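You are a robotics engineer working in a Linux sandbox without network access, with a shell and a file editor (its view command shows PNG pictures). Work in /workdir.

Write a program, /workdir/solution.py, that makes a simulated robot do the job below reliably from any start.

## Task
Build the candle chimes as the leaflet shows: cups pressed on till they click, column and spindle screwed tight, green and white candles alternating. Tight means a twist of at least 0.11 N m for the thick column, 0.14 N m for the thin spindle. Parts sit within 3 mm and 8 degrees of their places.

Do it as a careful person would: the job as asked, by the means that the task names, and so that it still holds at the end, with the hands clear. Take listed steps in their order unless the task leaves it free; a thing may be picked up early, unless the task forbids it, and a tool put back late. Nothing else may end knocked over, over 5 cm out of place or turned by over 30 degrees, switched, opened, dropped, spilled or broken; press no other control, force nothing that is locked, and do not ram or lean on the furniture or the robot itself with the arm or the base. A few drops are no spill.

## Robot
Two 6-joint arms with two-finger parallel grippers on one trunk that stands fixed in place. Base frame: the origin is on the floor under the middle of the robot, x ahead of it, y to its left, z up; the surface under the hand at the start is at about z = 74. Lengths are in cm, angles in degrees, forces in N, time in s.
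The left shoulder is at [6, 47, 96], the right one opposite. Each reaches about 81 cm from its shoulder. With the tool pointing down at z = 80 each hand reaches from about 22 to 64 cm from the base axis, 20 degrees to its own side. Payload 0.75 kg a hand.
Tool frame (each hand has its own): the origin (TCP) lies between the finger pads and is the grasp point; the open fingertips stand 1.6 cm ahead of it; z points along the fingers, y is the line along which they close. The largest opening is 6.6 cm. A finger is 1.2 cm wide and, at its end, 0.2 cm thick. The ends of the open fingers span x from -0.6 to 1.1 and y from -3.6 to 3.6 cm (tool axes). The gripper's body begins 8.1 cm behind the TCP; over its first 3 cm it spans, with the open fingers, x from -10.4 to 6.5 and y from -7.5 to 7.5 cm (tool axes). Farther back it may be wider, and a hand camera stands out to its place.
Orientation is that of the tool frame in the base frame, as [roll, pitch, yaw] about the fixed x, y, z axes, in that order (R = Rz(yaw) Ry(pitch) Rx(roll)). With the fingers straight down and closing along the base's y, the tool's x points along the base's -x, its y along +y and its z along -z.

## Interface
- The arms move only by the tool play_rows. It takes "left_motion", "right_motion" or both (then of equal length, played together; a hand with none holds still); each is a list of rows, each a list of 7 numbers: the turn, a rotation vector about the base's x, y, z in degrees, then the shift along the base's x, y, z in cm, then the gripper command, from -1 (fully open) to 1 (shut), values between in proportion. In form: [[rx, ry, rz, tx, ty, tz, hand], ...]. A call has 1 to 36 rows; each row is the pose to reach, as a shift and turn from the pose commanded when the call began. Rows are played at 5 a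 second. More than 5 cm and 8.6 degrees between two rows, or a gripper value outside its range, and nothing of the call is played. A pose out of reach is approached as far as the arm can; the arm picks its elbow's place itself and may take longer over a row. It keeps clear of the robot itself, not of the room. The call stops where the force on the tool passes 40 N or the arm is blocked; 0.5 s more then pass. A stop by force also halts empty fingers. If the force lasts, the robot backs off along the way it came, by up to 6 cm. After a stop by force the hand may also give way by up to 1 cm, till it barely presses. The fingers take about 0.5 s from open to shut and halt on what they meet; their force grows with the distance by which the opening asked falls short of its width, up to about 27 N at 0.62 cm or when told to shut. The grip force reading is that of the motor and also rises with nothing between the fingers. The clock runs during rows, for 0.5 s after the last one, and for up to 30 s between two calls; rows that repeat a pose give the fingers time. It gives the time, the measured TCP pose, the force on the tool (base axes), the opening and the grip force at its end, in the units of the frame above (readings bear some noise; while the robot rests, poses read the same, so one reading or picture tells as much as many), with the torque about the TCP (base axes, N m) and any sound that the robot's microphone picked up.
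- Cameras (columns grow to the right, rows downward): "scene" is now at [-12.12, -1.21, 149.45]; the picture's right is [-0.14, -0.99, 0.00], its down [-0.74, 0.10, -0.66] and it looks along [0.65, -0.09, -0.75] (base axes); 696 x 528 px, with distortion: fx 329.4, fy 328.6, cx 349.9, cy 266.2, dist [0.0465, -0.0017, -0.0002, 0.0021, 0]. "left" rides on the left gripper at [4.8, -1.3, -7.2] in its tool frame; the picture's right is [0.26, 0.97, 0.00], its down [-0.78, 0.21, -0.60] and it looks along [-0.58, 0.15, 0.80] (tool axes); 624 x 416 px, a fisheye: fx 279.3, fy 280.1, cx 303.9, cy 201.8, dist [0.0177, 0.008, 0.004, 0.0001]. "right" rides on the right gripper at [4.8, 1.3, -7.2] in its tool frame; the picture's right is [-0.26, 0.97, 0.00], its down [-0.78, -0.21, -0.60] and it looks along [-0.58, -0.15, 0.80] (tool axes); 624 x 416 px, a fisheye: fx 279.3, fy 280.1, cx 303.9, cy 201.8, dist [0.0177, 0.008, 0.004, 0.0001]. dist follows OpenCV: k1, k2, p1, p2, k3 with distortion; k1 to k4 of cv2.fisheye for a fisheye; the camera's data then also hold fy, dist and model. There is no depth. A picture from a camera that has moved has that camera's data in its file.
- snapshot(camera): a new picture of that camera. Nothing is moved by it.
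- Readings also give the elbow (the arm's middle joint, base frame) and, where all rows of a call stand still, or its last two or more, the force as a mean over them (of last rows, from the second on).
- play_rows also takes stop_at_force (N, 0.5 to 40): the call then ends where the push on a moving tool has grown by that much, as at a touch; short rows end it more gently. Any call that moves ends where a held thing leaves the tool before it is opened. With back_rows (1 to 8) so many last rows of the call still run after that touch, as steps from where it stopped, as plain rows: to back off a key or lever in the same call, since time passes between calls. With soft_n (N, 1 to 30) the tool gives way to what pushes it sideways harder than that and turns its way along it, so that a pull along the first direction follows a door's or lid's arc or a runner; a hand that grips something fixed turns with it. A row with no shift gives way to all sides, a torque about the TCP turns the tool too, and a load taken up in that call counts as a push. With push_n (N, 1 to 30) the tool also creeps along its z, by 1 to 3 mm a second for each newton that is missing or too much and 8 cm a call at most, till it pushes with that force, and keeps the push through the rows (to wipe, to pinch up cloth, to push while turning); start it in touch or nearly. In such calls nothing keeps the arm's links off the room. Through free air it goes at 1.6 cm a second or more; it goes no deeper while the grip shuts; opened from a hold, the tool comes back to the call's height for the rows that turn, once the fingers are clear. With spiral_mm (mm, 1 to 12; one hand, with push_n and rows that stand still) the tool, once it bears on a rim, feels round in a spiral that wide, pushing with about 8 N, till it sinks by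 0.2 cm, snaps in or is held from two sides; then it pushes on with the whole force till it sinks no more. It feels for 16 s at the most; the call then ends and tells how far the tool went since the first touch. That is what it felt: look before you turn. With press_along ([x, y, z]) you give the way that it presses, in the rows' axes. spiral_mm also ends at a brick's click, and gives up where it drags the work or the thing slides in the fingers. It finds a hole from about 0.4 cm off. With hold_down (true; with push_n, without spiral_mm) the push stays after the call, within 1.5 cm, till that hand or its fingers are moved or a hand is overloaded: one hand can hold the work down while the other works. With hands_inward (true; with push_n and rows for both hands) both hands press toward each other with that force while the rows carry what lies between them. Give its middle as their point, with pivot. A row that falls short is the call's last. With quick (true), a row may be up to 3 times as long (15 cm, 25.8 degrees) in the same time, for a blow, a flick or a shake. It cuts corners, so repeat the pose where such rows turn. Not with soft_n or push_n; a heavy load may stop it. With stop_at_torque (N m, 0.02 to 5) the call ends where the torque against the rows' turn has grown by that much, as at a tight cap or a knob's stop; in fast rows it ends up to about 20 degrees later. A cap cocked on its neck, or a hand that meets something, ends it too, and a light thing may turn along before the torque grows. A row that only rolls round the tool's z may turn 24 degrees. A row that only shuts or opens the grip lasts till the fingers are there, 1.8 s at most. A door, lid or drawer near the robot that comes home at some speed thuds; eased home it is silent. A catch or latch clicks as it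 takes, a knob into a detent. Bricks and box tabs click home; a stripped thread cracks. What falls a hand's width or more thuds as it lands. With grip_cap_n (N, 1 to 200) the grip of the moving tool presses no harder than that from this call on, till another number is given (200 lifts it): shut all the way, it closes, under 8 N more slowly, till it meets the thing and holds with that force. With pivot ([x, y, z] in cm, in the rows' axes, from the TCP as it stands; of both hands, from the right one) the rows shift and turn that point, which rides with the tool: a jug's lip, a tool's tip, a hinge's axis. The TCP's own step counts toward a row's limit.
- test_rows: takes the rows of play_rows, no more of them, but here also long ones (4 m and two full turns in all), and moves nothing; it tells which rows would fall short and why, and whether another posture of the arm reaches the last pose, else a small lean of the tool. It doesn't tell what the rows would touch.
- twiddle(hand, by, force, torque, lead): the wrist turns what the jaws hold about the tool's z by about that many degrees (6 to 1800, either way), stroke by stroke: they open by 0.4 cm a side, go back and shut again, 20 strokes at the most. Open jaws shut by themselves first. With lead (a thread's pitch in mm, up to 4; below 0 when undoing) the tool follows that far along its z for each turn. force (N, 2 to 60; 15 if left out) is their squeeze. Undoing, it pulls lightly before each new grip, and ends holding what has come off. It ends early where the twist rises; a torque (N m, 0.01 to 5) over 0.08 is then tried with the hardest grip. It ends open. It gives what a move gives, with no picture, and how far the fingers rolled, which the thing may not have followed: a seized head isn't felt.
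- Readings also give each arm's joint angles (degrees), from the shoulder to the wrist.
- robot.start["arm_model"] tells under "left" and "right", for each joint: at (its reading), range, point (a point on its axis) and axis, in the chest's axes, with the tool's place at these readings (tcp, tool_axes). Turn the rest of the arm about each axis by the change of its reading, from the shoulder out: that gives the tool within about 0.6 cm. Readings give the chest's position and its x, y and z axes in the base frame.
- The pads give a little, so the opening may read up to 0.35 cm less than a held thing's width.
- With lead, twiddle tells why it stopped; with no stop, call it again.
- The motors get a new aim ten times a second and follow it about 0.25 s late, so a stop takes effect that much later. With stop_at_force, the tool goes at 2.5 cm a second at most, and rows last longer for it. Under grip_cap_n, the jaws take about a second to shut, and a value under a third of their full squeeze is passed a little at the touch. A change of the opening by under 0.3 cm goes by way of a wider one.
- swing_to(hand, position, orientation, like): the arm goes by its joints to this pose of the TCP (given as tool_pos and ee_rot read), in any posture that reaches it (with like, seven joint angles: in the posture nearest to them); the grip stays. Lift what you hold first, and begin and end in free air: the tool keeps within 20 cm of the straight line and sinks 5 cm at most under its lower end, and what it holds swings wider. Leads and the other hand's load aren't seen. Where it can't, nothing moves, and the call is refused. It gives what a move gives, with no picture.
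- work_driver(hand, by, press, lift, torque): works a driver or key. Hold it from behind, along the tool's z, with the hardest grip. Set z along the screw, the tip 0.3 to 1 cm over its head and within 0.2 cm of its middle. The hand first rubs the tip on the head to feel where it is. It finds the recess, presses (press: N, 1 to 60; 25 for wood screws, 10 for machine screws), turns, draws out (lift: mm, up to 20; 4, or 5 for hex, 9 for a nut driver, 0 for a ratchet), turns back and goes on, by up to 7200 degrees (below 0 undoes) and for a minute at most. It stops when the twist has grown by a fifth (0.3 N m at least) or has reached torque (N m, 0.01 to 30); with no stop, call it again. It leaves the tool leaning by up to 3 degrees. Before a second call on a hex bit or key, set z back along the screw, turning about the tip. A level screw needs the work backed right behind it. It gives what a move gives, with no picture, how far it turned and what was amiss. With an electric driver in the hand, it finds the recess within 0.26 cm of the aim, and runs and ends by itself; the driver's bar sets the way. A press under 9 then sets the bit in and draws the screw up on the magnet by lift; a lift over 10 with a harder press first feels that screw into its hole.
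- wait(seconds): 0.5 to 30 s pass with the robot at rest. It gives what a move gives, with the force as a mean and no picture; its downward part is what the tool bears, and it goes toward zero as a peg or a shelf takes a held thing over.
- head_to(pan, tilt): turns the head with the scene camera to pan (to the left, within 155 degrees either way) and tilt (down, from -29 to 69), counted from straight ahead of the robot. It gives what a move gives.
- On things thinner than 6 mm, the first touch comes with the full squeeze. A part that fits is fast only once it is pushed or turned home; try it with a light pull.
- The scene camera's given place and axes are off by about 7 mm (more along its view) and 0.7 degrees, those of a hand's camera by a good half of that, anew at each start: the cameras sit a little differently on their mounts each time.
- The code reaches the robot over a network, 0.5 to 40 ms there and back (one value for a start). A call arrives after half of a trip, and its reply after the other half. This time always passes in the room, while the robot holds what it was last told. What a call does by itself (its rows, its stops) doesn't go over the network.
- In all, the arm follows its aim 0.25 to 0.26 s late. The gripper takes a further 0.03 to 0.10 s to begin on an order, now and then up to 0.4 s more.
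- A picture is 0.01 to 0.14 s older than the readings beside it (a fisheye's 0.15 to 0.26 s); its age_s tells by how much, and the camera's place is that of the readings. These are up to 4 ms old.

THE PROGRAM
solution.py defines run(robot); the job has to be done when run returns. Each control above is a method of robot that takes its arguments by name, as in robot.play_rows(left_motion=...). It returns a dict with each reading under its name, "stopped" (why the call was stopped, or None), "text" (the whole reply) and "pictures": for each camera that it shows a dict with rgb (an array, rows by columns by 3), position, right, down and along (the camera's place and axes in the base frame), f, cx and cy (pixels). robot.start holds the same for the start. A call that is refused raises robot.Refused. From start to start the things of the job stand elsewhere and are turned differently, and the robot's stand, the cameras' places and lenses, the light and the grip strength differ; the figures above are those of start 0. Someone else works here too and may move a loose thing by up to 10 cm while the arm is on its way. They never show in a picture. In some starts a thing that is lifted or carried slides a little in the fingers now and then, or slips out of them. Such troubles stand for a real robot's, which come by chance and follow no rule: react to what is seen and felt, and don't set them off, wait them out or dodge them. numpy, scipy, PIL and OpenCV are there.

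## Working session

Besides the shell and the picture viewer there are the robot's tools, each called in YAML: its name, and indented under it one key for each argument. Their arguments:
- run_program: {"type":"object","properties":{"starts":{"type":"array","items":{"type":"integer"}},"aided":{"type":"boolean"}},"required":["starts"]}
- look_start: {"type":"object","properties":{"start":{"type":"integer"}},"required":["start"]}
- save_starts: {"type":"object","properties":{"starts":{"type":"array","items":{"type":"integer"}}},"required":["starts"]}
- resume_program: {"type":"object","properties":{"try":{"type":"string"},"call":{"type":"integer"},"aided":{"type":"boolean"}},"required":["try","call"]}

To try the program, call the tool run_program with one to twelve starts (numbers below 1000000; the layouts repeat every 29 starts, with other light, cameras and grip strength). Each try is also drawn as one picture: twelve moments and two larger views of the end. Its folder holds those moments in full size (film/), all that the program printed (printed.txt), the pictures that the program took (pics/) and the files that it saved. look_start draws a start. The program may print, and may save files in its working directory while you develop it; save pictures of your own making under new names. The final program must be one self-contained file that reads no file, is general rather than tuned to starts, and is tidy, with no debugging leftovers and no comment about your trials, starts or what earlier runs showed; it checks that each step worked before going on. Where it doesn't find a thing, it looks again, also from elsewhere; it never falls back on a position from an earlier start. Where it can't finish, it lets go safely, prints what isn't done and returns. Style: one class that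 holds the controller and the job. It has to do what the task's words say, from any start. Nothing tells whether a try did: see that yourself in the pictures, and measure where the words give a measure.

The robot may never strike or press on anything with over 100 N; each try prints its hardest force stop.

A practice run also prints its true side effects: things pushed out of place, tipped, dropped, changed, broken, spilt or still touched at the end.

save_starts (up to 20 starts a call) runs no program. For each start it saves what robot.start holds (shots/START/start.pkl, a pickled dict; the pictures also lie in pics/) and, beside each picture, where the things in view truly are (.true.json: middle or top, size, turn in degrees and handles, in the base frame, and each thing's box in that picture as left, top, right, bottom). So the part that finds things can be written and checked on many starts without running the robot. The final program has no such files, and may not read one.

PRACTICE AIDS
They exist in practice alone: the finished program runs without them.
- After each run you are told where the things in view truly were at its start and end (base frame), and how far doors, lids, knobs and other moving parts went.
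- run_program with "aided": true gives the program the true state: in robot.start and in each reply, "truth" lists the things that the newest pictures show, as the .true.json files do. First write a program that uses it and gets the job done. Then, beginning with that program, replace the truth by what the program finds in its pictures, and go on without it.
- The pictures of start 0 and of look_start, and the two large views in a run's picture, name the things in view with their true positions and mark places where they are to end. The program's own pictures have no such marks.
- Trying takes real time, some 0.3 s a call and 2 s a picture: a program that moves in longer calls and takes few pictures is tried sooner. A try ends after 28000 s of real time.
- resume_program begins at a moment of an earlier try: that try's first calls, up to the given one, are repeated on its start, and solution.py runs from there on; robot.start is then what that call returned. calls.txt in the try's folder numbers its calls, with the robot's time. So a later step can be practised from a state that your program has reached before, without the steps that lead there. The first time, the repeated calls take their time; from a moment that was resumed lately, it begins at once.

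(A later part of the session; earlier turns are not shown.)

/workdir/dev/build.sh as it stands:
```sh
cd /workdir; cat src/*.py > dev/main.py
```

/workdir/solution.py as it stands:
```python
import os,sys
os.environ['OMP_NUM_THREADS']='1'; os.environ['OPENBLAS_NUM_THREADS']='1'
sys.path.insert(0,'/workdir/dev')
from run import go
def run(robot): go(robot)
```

```bash
cd /workdir; cat src/a_head.py
```

```text
"""Builds the candle chimes with two arms.

Every part has a shape model that is fitted to the edges in the pictures. One Kalman filter holds
the poses of the parts together with the errors of the arms and cameras, so each look also
calibrates the robot. Lengths are in cm and angles in degrees; a pose is a 4 x 4 matrix.
"""
import itertools
from types import SimpleNamespace

import cv2
import numpy as np

TABLE = 74.0
EX, EY, EZ = np.eye(3)

# The arms.
UPPER_ARM, FOREARM, HAND = np.array([5.95, 0.0, 30.0]), 30.0, 19.975
JOINT_LOW = np.array([-120.0, -60.0, 26.0, -100.0, 12.0, -168.0])
JOINT_HIGH = np.array([120.0, 68.0, 160.0, 100.0, 121.0, 168.0])
FULL_OPENING, PINCH, WRIST_FRICTION = 6.6, np.array([0.3, 0.0, 1.2]), 0.06
# Sections of a finger in tool axes: z, least and greatest x, least and greatest y from its pad.
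FINGER = np.array([[-8.1, -1.7, 2.0, 0.7, 2.5], [-6.2, -1.7, 1.95, 0.7, 2.53],
                   [-5.4, -1.65, 2.77, 0.62, 2.51], [-4.75, -1.6, 2.68, 0.57, 2.51],
                   [-4.0, -1.55, 1.95, 0.51, 2.44], [-0.85, -0.92, 1.32, 0.22, 1.08],
                   [1.48, -0.16, 0.83, 0.0, 0.12]])
# Opposite corners of boxes round the rail, camera, motor, bracket and wrist, in tool axes.
BODY = np.array([[[-1.9, -7.5, -10.4], [1.9, 7.5, -7.4]], [[2.0, -2.6, -9.6], [6.5, 2.6, -7.0]],
                 [[-3.8, -2.3, -14.0], [2.8, 2.3, -9.0]], [[-10.6, -2.4, -13.8], [-3.8, 2.4, -9.8]],
                 [[-4.0, -4.0, -24.0], [4.0, 4.0, -13.3]]])
PLATE_EDGE, PLATE_TOP = 18.3, 83.3
LEAFLET_SLOPE = np.array([0.5, 0.0, 1.0])

# The chimes.
FOOT_RADIUS, FOOT_TOP, PEG_RADIUS, PIN_RADIUS, EYELET_RADIUS = 8.0, 0.78, 5.22, 4.5, 6.83
BAR_LEAD, TIGHT = 3, 0.24
ALL_ROUND = range(0, 360, 15)


def handle(height, width, yaws=ALL_ROUND, offset=0.0, penalty=0.0, roll=0):
    """A place for the fingertips on a part: how high, how far along its x, and from which sides.

    One with a roll serves when the part has tumbled over by so much about its x axis.
    """
    return SimpleNamespace(**locals())


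def part(material, count=1, period=0, handles=(), entry=0.0, push=0.2, tilt=55, torque=0.0, holds=()):
    """A kind of thing.

    It looks the same after a turn by period (0: it is round). It meets its seat entry cm above
    home, is aimed push cm below it with the hand tilted by tilt at most, and is screwed on with
    torque. A holder has sockets for another kind at the places along its x that holds lists.
    """
    return SimpleNamespace(**locals())


PARTS = {
    "foot": part("brass", period=90, handles=[handle(1.45, 0.53)]),
    "cup": part("brass", 4, entry=0.8, push=0.9, tilt=20, handles=[
        handle(1.5, 2.0), handle(1.9, 2.8, penalty=4.0, roll=180)]),
    "column": part("brass", entry=0.8, push=0.0, tilt=0, torque=0.11, handles=[
        handle(2.8, 2.05), handle(6.3, 0.55, penalty=6.0)]),
    "bar": part("brass", period=180, entry=1.4, handles=[
        handle(0.05, 1.77, (0, 180)), *[handle(0.05, 1.77, (0, 180), x, 1.0) for x in (-2, 2)],
        *[handle(0.7, 0.53, ALL_ROUND, x, 5.0) for x in (-PIN_RADIUS, PIN_RADIUS)],
        *[handle(0.29, 0.55, (0, 180), x, roll=roll) for x in (-1, 1) for roll in (-90, 90)]]),
    "spindle": part("brass", entry=0.8, push=0.0, tilt=0, torque=0.14, handles=[
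        handle(0.55, 2.05), handle(6.6, 0.48, penalty=4.0)]),
    "bell": part("steel", 2, entry=1.2, handles=[
        handle(0.03, 3.25), handle(1.1, 3.25, penalty=3.0, roll=180)]),
    "candle": part("wax", 4, handles=[handle(4.6, 1.08)], entry=1.5, push=0.1),
    "wheel": part("brass", period=180, handles=[handle(1.8, 1.7)], entry=2.2),
    "striker": part("striker", 2, period=180, entry=6.15, push=0.0, handles=[
        handle(7.1, 0.46, (0, 180)), handle(7.0, 2.4, (90, 270), penalty=9.0),
        handle(4.0, 0.32, (90, 270), penalty=4.0)]),
    "rack": part("wood", period=180, holds=("candle", (-7.5, -2.5, 2.5, 7.5))),
    "block": part("wood", period=180, holds=("striker", (-3.05, 3.05))),
    "rest": part("wood", period=180),
}


def unit(v):
    return v / np.maximum(np.linalg.norm(v, axis=-1, keepdims=True), 1e-9)


def pose(shift=(0, 0, 0), turn=(0, 0, 0)):
    """The pose with this origin and this rotation vector."""
    matrix = np.eye(4)
    matrix[:3, :3] = cv2.Rodrigues(np.radians(np.asarray(turn, float)))[0]
    matrix[:3, 3] = shift
    return matrix


def spin(axis, angle):
    return pose(turn=axis * angle)


def turn_of(matrix):
    return np.degrees(cv2.Rodrigues(matrix[:3, :3].copy())[0].ravel())


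def inverse(matrix):
    result = np.eye(4)
    result[:3, :3] = matrix[:3, :3].T
    result[:3, 3] = -matrix[:3, 3] @ matrix[:3, :3]
    return result


def carry(matrix, points):
    return points @ matrix[:3, :3].T + matrix[:3, 3]


def nudged(matrix, twist):
    """Turns a pose about its own origin by twist[:3] and shifts it by twist[3:]."""
    result = pose(turn=twist[:3]) @ matrix
    result[:3, 3] = matrix[:3, 3] + twist[3:]
    return result


def twist_between(start, end):
    return np.r_[turn_of(end @ inverse(start)), end[:3, 3] - start[:3, 3]]


def lever(offset):
    """Turns a twist about a point into the same twist about another, so far from it."""
    matrix = np.eye(6)
    matrix[3:, :3] = np.radians(np.cross(np.eye(3), offset).T)
    return matrix


def raised(matrix, height):
    return pose(EZ * height) @ matrix


def heading(vector):
    return np.degrees(np.arctan2(vector[1], vector[0]))


def lean(matrix):
    return np.degrees(np.arccos(np.clip(matrix[2, 2], -1, 1)))


def downward(point, yaw, tilt=0.0):
    """A tool pose with the fingers down, the camera facing yaw, and the fingers tilted that way."""
    return pose(point, EZ * yaw) @ spin(EY, 180 - tilt)


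def hand_boxes(opening):
    """Boxes round both fingers together, and round the hand's body with a margin."""
    levels = np.array([-5.4, -4.0, -2.4, -1.0, 0.0, 0.8, 1.6])
    low, high, _, back = (np.interp(levels[:-1], FINGER[:, 0], row) for row in FINGER.T[1:])
    levels[0] = FINGER[0, 0]
    fingers = np.stack([np.c_[low, -back - opening / 2, levels[:-1]],
                        np.c_[high, back + opening / 2, levels[1:]]], 1)
    return np.r_[fingers, BODY + [[-0.6], [0.6]]]


def corners_of(boxes):
    return np.array([corner for low, high in boxes for corner in itertools.product(*zip(low, high))])


BODY_CORNERS = corners_of(BODY)


def fingertips(tool, opening):
    return carry(tool, corners_of([[[-0.16, -opening / 2, 1.6], [0.83, opening / 2, 1.6]]]))


def box_distance(boxes, place, points):
    """The least distance between points and boxes that ride on a pose."""
    local = carry(inverse(place), points)
    local = local[((local > boxes[:, 0].min(0) - 4) & (local < boxes[:, 1].max(0) + 4)).all(1)]
    gaps = np.maximum(boxes[:, :1] - local, local - boxes[:, 1:]).clip(0)
    return np.sqrt(np.einsum("ijk,ijk->ij", gaps, gaps).min(initial=16))


def line_distance(start, end, points):
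    """The least distance between points and a stretch of a line."""
    way = end - start
    along = np.clip((points - start) @ way / (way @ way + 1e-9), 0, 1)
    return np.linalg.norm(points - start - along[:, None] * way, axis=1).min(initial=99)


def off_axis(place, points):
    """Leaves out the points of a pin that runs through a part at this pose."""
    return points[np.linalg.norm(carry(inverse(place), points)[:, :2], axis=1) > 0.65]


def link_poses(side, joints):
    """Poses of the six joints and of the tool from the shoulder; side is 1 for the right arm."""
    axes = (EZ * side, EY, EY, EZ * side, EY, EZ * side)
    links = (EZ * 0, EZ * 0, UPPER_ARM, EZ * 20, EZ * (FOREARM - 20), EZ * 10.5)
    poses = [np.eye(4)]
    for axis, link, angle in zip(axes, links, joints):
        poses.append(poses[-1] @ pose(link, axis * angle))
    return poses[1:] + [poses[-1] @ pose(EZ * (HAND - 10.5))]


def solve_joints(side, tool):
    """Joint angles, elbow up, for a tool pose from the shoulder; stretched if it is too far."""
    wrist = tool[:3, 3] - HAND * tool[:3, 2]
    span, upper = np.linalg.norm(wrist), np.linalg.norm(UPPER_ARM)
    slope = heading((wrist[2], np.hypot(*wrist[:2])))
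    cosines = [(upper ** 2 + span ** 2 - FOREARM ** 2) / (2 * upper * span),
               (FOREARM ** 2 + span ** 2 - upper ** 2) / (2 * FOREARM * span)]
    above, below = np.degrees(np.arccos(np.clip(cosines, -1, 1)))
    above += heading(UPPER_ARM[::-2])
    rest = spin(EY, -slope - below) @ spin(EZ, -heading(wrist)) @ tool
    return np.array([side * heading(wrist), slope - above, above + below,
                     side * heading(rest[:2, 2]), lean(rest),
                     side * heading((-rest[2, 0], rest[2, 1]))])


def weight_torques(joints):
    """Roughly what the arm's own weight puts on each joint, in N m."""
    _, shoulder, elbow, roll, wrist, _ = np.radians(joints)
    slope = shoulder + elbow
    hand = 0.7 * (np.sin(slope) * np.cos(wrist) + np.cos(slope) * np.cos(roll) * np.sin(wrist))
    forearm = hand + 3.53 * np.sin(slope)
    return np.array([0, forearm + 6.18 * np.sin(shoulder + 0.196), forearm, 0, hand, 0])


def loft(rings, step=0.22):
    """A solid through rings of corners: points along its edges, and its convex slices."""
    rings = np.array(rings, float)
    nexts, corners = np.roll(rings, -1, 1), rings.shape[1]
    faces = unit(np.cross(nexts[1:] - rings[:-1], rings[1:] - nexts[:-1]))
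    start, end, face_a, face_b = (np.concatenate(pair).reshape(-1, 3) for pair in (
        (rings[1:-1], rings[:-1]), (nexts[1:-1], rings[1:]),
        (faces[:-1], faces), (faces[1:], np.roll(faces, 1, 1))))
    count = np.maximum(1, np.round(np.linalg.norm(end - start, axis=1) / step)).astype(int)
    edge = np.repeat(np.arange(len(start)), count)
    along = ((end - start) / count[:, None])[edge]
    place = np.arange(len(edge)) - (np.cumsum(count) - count)[edge] + 0.5
    middles = rings.mean(1)
    axis = unit(np.cross(rings - middles[:, None], nexts - middles[:, None]).sum((0, 1)))
    sides, slices = np.arange(16) * corners // 16, []
    rising = np.flatnonzero(np.diff(middles @ axis) > 0.01)
    for k in rising:
        normals = faces[k, sides]
        depth = (normals * (rings[k, sides] - middles[k])).sum(1) * (0.975 if corners > 4 else 1)
        slices.append(np.r_[np.c_[normals, normals @ middles[k] + depth - 0.03],
                            [[*axis, axis @ middles[k + 1] - 0.005],
                             [*-axis, -axis @ middles[k] - 0.005]]])
    return dict(points=start[edge] + along * place[:, None], along=along, face_a=face_a[edge],
                face_b=face_b[edge], slices=np.float32(slices).reshape(-1, 18, 4),
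                corners=np.concatenate([rings[rising + k][:, sides] for k in (0, 1)], 1))


def lathe(profile, place=np.eye(4), corners=32, step=0.22):
    """A turned solid from (radius, height) pairs."""
    angle = np.arange(corners) * 2 * np.pi / corners
    return loft([carry(place, np.c_[r * np.cos(angle), r * np.sin(angle), np.full(corners, z)])
                 for r, z in profile], step)


def rod(radius, low, high, place, step=0.22):
    return lathe([(0, low), (radius, low), (radius, high), (0, high)], place, 16, step)


def prism(sections, place=np.eye(4), step=0.22):
    """A solid through rectangles (z, least x, greatest x, least y, greatest y)."""
    rings = np.array([[[a, c, z], [b, c, z], [b, d, z], [a, d, z]] for z, a, b, c, d in sections])
    caps = np.repeat(rings.mean(1, keepdims=True), 4, 1)
    return loft(carry(place, np.r_[caps[:1], rings, caps[-1:]]), step)


def box(length, width, height, place=np.eye(4), step=0.4):
    return prism([(z, -length / 2, length / 2, -width / 2, width / 2) for z in (0, height)],
                 place, step)


def shape(*solids, contrast=5.0, creases=0.5):
    """Joins solids into one shape.

    An edge is half clear where the colour changes by contrast per pixel; creases tells how much
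    an inner edge counts beside one on the rim.
    """
    result = SimpleNamespace(**{key: np.concatenate([s[key] for s in solids]) for key in solids[0]})
    result.contrast, result.creases = contrast, creases
    points = result.points
    result.crease = (result.face_a * result.face_b).sum(1) < 0.89
    result.bounds = np.array([points.min(0), points.max(0)])
    result.middle = result.bounds.mean(0)
    result.radius = np.linalg.norm(points - result.middle, axis=1).max()
    result.cloud = points[np.unique(np.round(points / 0.6), axis=0, return_index=True)[1]]
    return result


def placed(solid, place):
    """A shape moved to a pose, as a solid that can be joined to others."""
    turn = place[:3, :3].T
    normals = solid.slices[..., :3] @ turn
    slices = np.dstack([normals, solid.slices[..., 3] + normals @ place[:3, 3]])
    return dict(points=carry(place, solid.points), corners=carry(place, solid.corners),
                along=solid.along @ turn, face_a=solid.face_a @ turn, face_b=solid.face_b @ turn,
                slices=np.float32(slices))


def stable_rolls(solid):
    """The angles about its x axis at which a shape can rest on the table."""
    centre = np.average(solid.corners.mean(1), 0, np.ptp(solid.corners, axis=1).prod(1))
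    heights = [-carry(spin(EX, roll), solid.points - centre)[:, 2].min() for roll in range(-2, 184, 2)]
    return [2 * k for k in range(91) if heights[k + 1] < min(heights[k], heights[k + 2])]


PEGS = [lathe([(0.24, 0.78), (0.24, 1.54), (0, 1.54)], spin(EZ, angle) @ pose(EX * PEG_RADIUS), 16)
        for angle in range(45, 360, 90)]
YOKE = [rod(0.19, -6.2, 6.2, pose(EZ * 0.23, EY * 90), 0.4),
        *[lathe([(0, 0.03), (0.68, 0.03), (0.68, 0.89), (0.38, 0.89), (0.2, 0.7)], pose(EX * x), 16)
          for x in (-EYELET_RADIUS, EYELET_RADIUS)]]
# The small features that alone show how a large part is turned, and the turns that they tell apart.
MARKS = {"foot": (shape(*PEGS), np.arange(-45, 45, 1.5)), "wheel": (shape(*YOKE), (-45, 45, 90))}
SHAPES = {
    "foot": shape(
        lathe([(0, 0), (8, 0), (8, 0.52), (7.8, 0.75), (1.6, 0.78)], corners=96, step=0.9),
        lathe([(1.7, 0.78), (1.6, 0.78), (1.22, 1.38), (0.27, 1.38), (0.27, 2.2), (0, 2.2)]),
        *PEGS),
    "cup": shape(lathe([(0, 0), (0.92, 0), (0.92, 0.72), (1.45, 1.18), (1.45, 1.28), (1.07, 1.28),
                        (1.08, 2.8), (0.79, 2.8), (0.62, 2.6)])),
    "column": shape(lathe([(0, 0), (1.13, 0), (1.13, 1.06), (0.66, 1.69), (1.05, 2.5),
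                           (1.05, 4.53), (0.61, 5.67), (1.1, 5.88), (1.1, 6.2), (0.29, 6.2),
                           (0.29, 7.45), (0.12, 7.6), (0, 7.6)])),
    "bar": shape(
        box(10.8, 1.79, 0.58, step=0.22), lathe([(0.6, 0.58), (0.38, 0.58), (0.38, 0)], corners=16),
        *[lathe([(0.5, 0.58), (0.27, 0.58), (0.27, 1.8), (0, 1.8)], pose(EX * x), 16)
          for x in (-PIN_RADIUS, PIN_RADIUS)]),
    "spindle": shape(lathe([(0, 0), (1.09, 0), (1.09, 1.98), (0.38, 2.6), (0.38, 6.1), (0.8, 6.1),
                            (0.8, 6.4), (0.25, 6.4), (0.25, 8.38), (0, 8.6)])),
< truncated lines 330-412 >
...m(1) > 0
    index = np.flatnonzero((front_a != front_b) | (solid.crease & front_a))
    index = index[~hidden(view, carry(place, solid.points[index]), [(solid, place)])]
    total = len(index)
    index = index[in_frame(view, carry(place, solid.points[index]))]
    index = index[~hidden(view, carry(place, solid.points[index]), others)]
    if len(index) < 8:
        return None
    points, rim = solid.points[index], (front_a != front_b)[index]
    pixels = project(view, carry(place, points))
    tangent = (project(view, carry(place, points + 0.1 * solid.along[index])) - pixels) * 10
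    outward = project(view, carry(place, points + 0.02 * (solid.face_a + solid.face_b)[index]))
    normals = unit(tangent)[:, ::-1] * [1, -1]
    normals *= np.where(((outward - pixels) * normals).sum(1) < 0, -1, 1)[:, None]
    weights = 0.2 * np.minimum(np.linalg.norm(tangent, axis=1), 8) * np.where(rim, 1, solid.creases)
    return SimpleNamespace(points=points, pixels=pixels, normals=normals, weights=weights,
                           rim=rim, share=len(index) / total)


def sample(image, pixels):
    return cv2.remap(image, np.float32(pixels), None, cv2.INTER_LINEAR)


def slopes(view, pixels, normals, blur):
    """How fast the colour changes across and along an edge, for rows of pixels."""
    if blur not in view.slopes:
        mix = np.float32([[0.3, 0.59, 0.11], [0.4, 0.4, -0.8], [0.8, -0.8, 0]])
        smooth = cv2.GaussianBlur(cv2.transform(np.float32(view.rgb), mix), (0, 0), 0.6 * blur)
        view.slopes[blur] = [cv2.Sobel(smooth, -1, x, 1 - x, scale=blur ** 0.7 / 8) * view.mask
                             for x in (1, 0)]
    by_x, by_y = (sample(image, pixels) for image in view.slopes[blur])
    x, y = np.float32(normals.T[:, :, None, None])
    return (np.sqrt(np.einsum("ijk,ijk->ij", slope, slope))
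            for slope in (by_x * x + by_y * y, by_x * y - by_y * x))


def pixel_motion(view, points, place):
    """The pixels of a shape's points, and how they move with each of the six parts of a twist."""
    world = carry(place, points)
    pixels = project(view, world)
    by_shift = np.stack([project(view, world + 1e-3 * e) - pixels for e in np.eye(3)], 2) * 1e3
    by_turn = np.radians(np.cross((world - place[:3, 3])[:, None], by_shift))
    return pixels, np.concatenate([by_turn, by_shift], 2)


def likely_twists(view, edges, place, spread, count):
    """Tries a grid over the twists that the covariance allows; gives the best and its pitch."""
    pick = np.searchsorted(np.cumsum(edges.weights), np.linspace(0, edges.weights.sum(), 102)[1:-1])
    pixels, motion = pixel_motion(view, edges.points[pick], place)
    normals = edges.normals[pick]
    root = np.linalg.cholesky(spread + 1e-9 * np.eye(6))
    _, sizes, ways = np.linalg.svd(np.einsum("ni,nij->nj", normals, motion) @ root / 10, False)
    if sizes[0] < 0.9:
        return [np.zeros(6)], 1.5
    pitch = 1.5
    while np.prod(2 * np.floor(3 * sizes / pitch) + 1) > 5000:
        pitch *= 1.1
    grid = np.meshgrid(*[np.arange(-n, n + 1) * pitch / max(size, 1e-6)
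                         for n, size in zip(np.floor(3 * sizes / pitch), sizes)])
    grid = np.stack(grid, -1).reshape(-1, 6)
    grid = grid[(grid ** 2).sum(1) < 12]
    twists = grid @ ways @ root.T
    moved = pixels[:, None] + (motion @ twists.T).transpose(0, 2, 1)
    across, along = slopes(view, moved, normals, 2 if pitch < 2.5 else 4)
    score = ((across ** 2 - along ** 2) / (across ** 2 + along ** 2 + 40)).mean(0)
    score -= 0.004 * (grid ** 2).sum(1)
    best = []
    while len(best) < count and score.max() > (best[0][0] - 0.08 if best else -1):
        k = score.argmax()
        best.append((score[k], twists[k]))
        score[np.linalg.norm((grid - grid[k]) * sizes, axis=1) < 2.1 * pitch] = -9
    return [twist for _, twist in best], pitch


def nearest_edges(view, pixels, normals, width, room, contrast):
    """For each point of an outline, how far the nearest edge in the picture is, and how clear."""
    steps = np.arange(-int(2.5 * width) - 2, int(2.5 * width) + 3)
    across, along = slopes(view, pixels[:, None] + normals[:, None] * steps[:, None], normals, 1)
    before, peak, after = across[:, :-2], across[:, 1:-1], across[:, 2:]
    bend = np.minimum(before - 2 * peak + after, -1e-6)
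    offset = steps[1:-1] + np.clip(0.5 * (before - after) / bend, -0.5, 0.5)
    strength = np.maximum(peak - along[:, 1:-1], 0)
    clear = strength ** 2 / (strength ** 2 + contrast ** 2) * (peak >= before) * (peak > after)
    clear *= (offset > room[0][:, None]) & (offset < room[1][:, None])
    best = np.argmax(clear * (1 + 0.15 * np.log1p(strength)) * np.exp(-(offset / width) ** 2 / 2), 1)
    rows = np.arange(len(pixels))
    return offset[rows, best], clear[rows, best]


def refine(view, solid, place, spread, others, twist, widths):
    """Pulls a shape onto the picture's edges, from a first twist and with narrowing reach."""
    for step, width in enumerate(widths):
        if step % 3 == 0:
            edges = outline(view, solid, nudged(place, twist), others)
            if edges is None:
                return None
            normals, tangents = np.float32(edges.normals), np.float32(edges.normals[:, ::-1] * [1, -1])
            apart, aside = (way @ np.float32(edges.pixels.T) for way in (normals, tangents))
            apart, aside = apart - np.diag(apart)[:, None], aside - np.diag(aside)[:, None]
            beside = (abs(aside) < 3) & (abs(normals @ normals.T) > 0.85)
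            inner = np.where(beside & (apart < -0.7), apart, -99).max(1)
            outer = np.where(beside & (apart > 0.7), apart, 99).min(1)
            weights = edges.weights * np.where(np.minimum(-inner, outer) < 2.8, 0.4 * (outer > 20), 1)
        pixels, motion = pixel_motion(view, edges.points, nudged(place, twist))
        slack = 2 * max(0, width - 1.5)
        offset, clear = nearest_edges(view, pixels, edges.normals, width,
                                      (inner / 2 - slack, outer / 2 + slack), solid.contrast)
        rows = np.einsum("ni,nij->nj", edges.normals, motion)
        wanted = offset + rows @ twist
        for _ in range(3):
            trust = weights * clear / (1 + ((wanted - rows @ twist) / (0.6 * width)) ** 2)
            trust *= 2.0 / width ** 2
            information, pull = rows.T @ (rows * trust[:, None]), rows.T @ (trust * wanted)
            twist = np.linalg.solve(np.eye(6) + spread @ information, spread @ pull)
    matched = weights @ (clear * (abs(wanted - rows @ twist) < 1.2))
    return SimpleNamespace(twist=twist, pose=nudged(place, twist), information=information,
                           pull=pull, score=matched / (weights.sum() + 1), weight=weights.sum(),
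                           edges=edges, moved=abs(rows @ twist).mean(),
                           surprise=twist @ np.linalg.solve(spread + 1e-9 * np.eye(6), twist))


def fit_shape(view, solid, place, spread, others=(), tries=3):
    """The best fit of a shape near a pose whose error has this covariance; None if out of sight."""
    edges = outline(view, solid, place, others)
    if edges is None:
        return None
    twists, pitch = likely_twists(view, edges, place, spread, tries)
    widths = np.geomspace(1.5 * pitch, 1.2, 6 if pitch < 2.5 else 9)
    fits = [refine(view, solid, place, spread, others, twist, widths) for twist in twists]
    return max(filter(None, fits), key=lambda fit: fit.score - 0.003 * fit.surprise, default=None)


def evidence(view, solid, place, others, if_hidden=0):
    """How much of a shape's outline lies on edges in the picture, without any fitting."""
    edges = outline(view, solid, place, others)
    if edges is None or edges.weights.sum() < 2:
        return if_hidden
    room = np.outer([-3, 3], np.ones(len(edges.pixels)))
    offset, clear = nearest_edges(view, edges.pixels, edges.normals, 1.5, room, solid.contrast)
    return edges.weights @ (clear * np.exp(-offset ** 2 / 4)) / (edges.weights.sum() + 8)


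def wax_colour(view, fit):
    """Whether a fitted candle is green or white; None if it looks like something else."""
    points = fit.edges.points[fit.edges.rim] * [0.5, 0.5, 0.85] + 0.2 * EZ
    red, green, blue = np.median(sample(view.rgb, project(view, carry(fit.pose, points))[None])[0], 0)
    if green > 1.1 * red and blue < 0.72 * green:
        return "green"
    return "white" if blue > max(0.42 * red, 0.6 * green, 38) else None


def is_steel(view, fit):
    """Whether a fitted bell is as grey all over as the picture is on the whole."""
    def blueness(colours):
        return (colours[..., 2] + 3.0) / (colours[..., :2].max(-1) + 3.0)

    points = np.concatenate([EZ + (fit.edges.points[fit.edges.rim] - EZ) * k for k in (0.2, 0.4, 0.6, 0.8)])
    inside, whole = sample(view.rgb, project(view, carry(fit.pose, points))[None]), view.rgb[::8, ::8]
    return np.percentile(blueness(inside), 12) > 0.78 * np.median(blueness(whole[whole[..., 1] > 25]))


MAP_ORIGIN, MAP_SCALE, MAP_SIZE = np.array([14.0, -78.0]), 4, (284, 568)
MAP_POINTS = np.dstack([*np.meshgrid(*(MAP_ORIGIN[k] + np.arange(MAP_SIZE[k]) / MAP_SCALE for k in (0, 1))),
                        np.full(MAP_SIZE[::-1], TABLE)])


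def ramp(values, low, high):
    return np.float32(np.clip((values - low) / (high - low), 0, 1))


def table_maps(view, seen):
    """The picture laid flat on the table, as maps of how strongly each material shows.

    The leaflet, whose drawings look like parts, is left out and given as points on it.
    """
    points = MAP_POINTS.reshape(-1, 3)
    seen = seen * in_frame(view, points).reshape(MAP_SIZE[::-1])
    smooth = cv2.GaussianBlur(np.float32(view.rgb) + 2, (0, 0), 1.0 if view.fisheye else 0.3)
    flat = sample(smooth, project(view, points).reshape(*seen.shape, 2)) + 0.01
    middle = np.r_[flat[(seen > 0.5) & (abs(MAP_POINTS - [42, -5, TABLE]) < [18, 48, 1]).all(2)], [[1, 1, 1]]]
    middle = middle[middle[:, 2] > 0.65 * np.percentile(middle[:, 2], 90)]
    red, green, blue = np.moveaxis(flat / np.median(middle, 0), 2, 0)
    around = cv2.medianBlur(np.uint8(np.clip(green, 0, 2) * 120), 35) / 120 + 0.01
    warm, leaf = ramp(blue / red, 0.88, 0.55), ramp(green / red, 1.1, 1.3)
    pale = ramp(np.minimum(red - 0.5, blue), 0.3, 0.45)
    uneven = cv2.morphologyEx(ramp(abs(green / around - 1), 0.06, 0.2), cv2.MORPH_CLOSE, np.ones((5, 5)))
    behind = (seen > 0.5) & (MAP_POINTS[..., 0] > 50) & (abs(MAP_POINTS[..., 1] + 5) < 42)
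    paper = np.uint8((green > 1.33) & (warm < 0.3) & behind)
    paper = cv2.morphologyEx(paper, cv2.MORPH_OPEN, np.ones((11, 11)))
    seen, leaflets = np.float32(seen), []
    if paper.sum() > 60 * MAP_SCALE ** 2:
        hull = cv2.convexHull(cv2.findNonZero(paper))
        cv2.polylines(cv2.fillConvexPoly(seen, hull, 0), [hull], True, 0, 5)
        rows = np.flatnonzero(cv2.fillConvexPoly(paper, hull, 1).any(1))[::6]
        edge = MAP_POINTS[rows, paper[rows].argmax(1)]
        sheet = np.concatenate([edge + height * LEAFLET_SLOPE for height in range(0, 26, 2)])
        leaflets.append(SimpleNamespace(corners=sheet[None]))
    return dict(seen=seen, leaflets=leaflets, bare=(green > 0.62) & (warm < 0.3),
                green=leaf, striker=np.maximum(warm, leaf),
                brass=warm * (1 - 0.5 * pale), wood=warm * ramp(blue / red, 0.1, 0.4),
                white=ramp(red / around, 1.08, 1.3) * (1 - warm),
                steel=uneven * (1 - 2 * np.maximum(warm, leaf)))


def table_top(bare):
    """The least and greatest x and y of the table, from a map of where it is bare."""
    def extent(profile, places):
        return places[np.convolve(profile > 0.5, np.ones(17), "same") > 16][[0, -1]] + [-1, 1]

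    xs, ys = MAP_POINTS[0, :, 0], MAP_POINTS[:, 0, 1]
    depth = extent(bare[abs(ys + 5) < 50].mean(0) * (xs > 22), xs)
    return np.c_[depth, extent(bare[:, abs(xs - depth[0] - 4) < 3].mean(1), ys)]


def silhouette(view, solid, place, corner=(0, 0), size=MAP_SIZE):
    """The part of the table that a shape hides, in a window of the maps."""
    eye, corners = view.pose[:3, 3], carry(place, solid.corners)
    stretch = (eye[2] - TABLE) / np.maximum(eye[2] - corners[..., 2:], 0.2)
    cells = (eye[:2] + (corners - eye)[..., :2] * stretch - MAP_ORIGIN) * MAP_SCALE - corner
    mask = np.zeros((size[1] * 3, size[0] * 3), np.float32)
    for piece in np.int32(cells * 3 + 1.5):
        cv2.fillConvexPoly(mask, cv2.convexHull(piece), 1)
    return cv2.resize(mask, size, interpolation=cv2.INTER_AREA)


def lowest_point(solid, place):
    return carry(place, solid.corners)[..., 2].min()


def resting(solid, spot, yaw=0, roll=0):
    """The pose of a shape that lies on the table with its middle over a spot."""
    turn = spin(EZ, yaw) @ spin(EX, roll)
    x, y = spot[:2] - carry(turn, solid.middle)[:2]
    return pose((x, y, TABLE - lowest_point(solid, turn))) @ turn


def overlap(view, solid, place, material, seen, reach):
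    """Slides a silhouette over a map by up to reach cells; gives its best match and that pose."""
    half = int(1.5 * solid.radius * MAP_SCALE) + 8
    middle = on_level(view, project(view, carry(place, solid.middle[None])), TABLE)[0, :2]
    cell = np.clip(np.round((middle - MAP_ORIGIN) * MAP_SCALE), 0, np.subtract(MAP_SIZE, 1))
    inside = silhouette(view, solid, place, cell - half, (2 * half + 1,) * 2)
    around = cv2.dilate(np.float32(inside > 0.2), cv2.getStructuringElement(cv2.MORPH_ELLIPSE, (13, 13)))
    material, seen = (cv2.getRectSubPix(image, (2 * (half + reach) + 1,) * 2, cell.tolist())
                      for image in (material, seen))
    shared, shown, found = (cv2.matchTemplate(image, mask, cv2.TM_CCORR) for image, mask in (
        (material * seen, inside), (seen, inside ** 2), (material ** 2 * seen, around)))
    whole = (inside ** 2).sum() + 1
    match = 2 * shared / (shown + found + 0.25 * (whole - shown)) * (shown > 0.35 * whole)
    _, best, _, at = cv2.minMaxLoc(match)
    shrink = 1 - (carry(place, solid.middle)[2] - TABLE) / (view.pose[2, 3] - TABLE)
    return best, pose([*np.subtract(at, reach) / MAP_SCALE * shrink, 0]) @ place


def sightings(view, solid, material, seen, attitudes):
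    """For each patch of a material, the pose of a shape that explains it best."""
    spread = max(0.6, 0.4 * solid.radius) * MAP_SCALE
    density = cv2.GaussianBlur(material * seen, (0, 0), spread)
    peaks = (density > 0.1) & (density == cv2.dilate(density, np.ones((7, 7))))
    result = []
    for cell in cv2.connectedComponentsWithStats(np.uint8(peaks))[3][1:]:
        spot = cell / MAP_SCALE + MAP_ORIGIN
        if not view.fisheye or np.linalg.norm(spot - view.pose[:2, 3]) < 1.8 * (view.pose[2, 3] - TABLE):
            match, place = max((overlap(view, solid, resting(solid, spot, *attitude), material, seen,
                                        int(2 * spread)) for attitude in attitudes), key=lambda pair: pair[0])
            if match > 0.4:
                result.append(place)
    return result
```

```bash
cd /workdir; sh dev/build.sh; cp dev/main.py solution.py; cp -r src dev/src_055; for s in 168 170 178 179; do echo == $s; grep -n "Trying again\|Cannot\|Not done" runs/054_start$s/log.txt | cut -c1-140; done; ls runs/054_start168 | head -30
```

```text
== 168
650:346 ## SAY Trying again: spindle 1 has left the fingers.
1330:585 ## SAY Trying again: striker 2 has not gone onto its seat.
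1387:596 ## SAY Trying again: striker 2 has not gone onto its seat.
1426:608 ## SAY Trying again: striker 2 has not gone onto its seat.
1547:648 ## SAY Trying again: striker 1 has not gone onto its seat.
1580:664 ## SAY Trying again: striker 1 has not gone onto its seat.
== 170
269:128 ## SAY Trying again: cup 3 has not gone onto its seat.
497:220 ## SAY Trying again: column 1 has not gone onto its seat.
1521:599 ## SAY Trying again: striker 1 has not gone onto its seat.
== 178
603:258 ## SAY Trying again: bar 1 has not gone onto its seat.
1131:448 ## SAY Trying again: candle 1 or its seat has shifted.
1146:450 ## SAY Trying again: candle 1 or its seat has shifted.
1532:550 ## SAY Trying again: striker 1 has not gone onto its seat.
== 179
1278:562 ## SAY Trying again: striker 2 has not gone onto its seat.
calls.pkl
calls.txt
ck_103.pkl
ck_115.pkl
ck_133.pkl
ck_160.pkl
ck_178.pkl
ck_195.pkl
ck_254.pkl
ck_277.pkl
ck_351.pkl
ck_401.pkl
ck_433.pkl
ck_456.pkl
ck_479.pkl
ck_501.pkl
ck_523.pkl
ck_547.pkl
ck_569.pkl
ck_628.pkl
ck_685.pkl
ck_690.pkl
ck_693.pkl
ck_74.pkl
ck_90.pkl
film
film.png
log.txt
ov
pics
```

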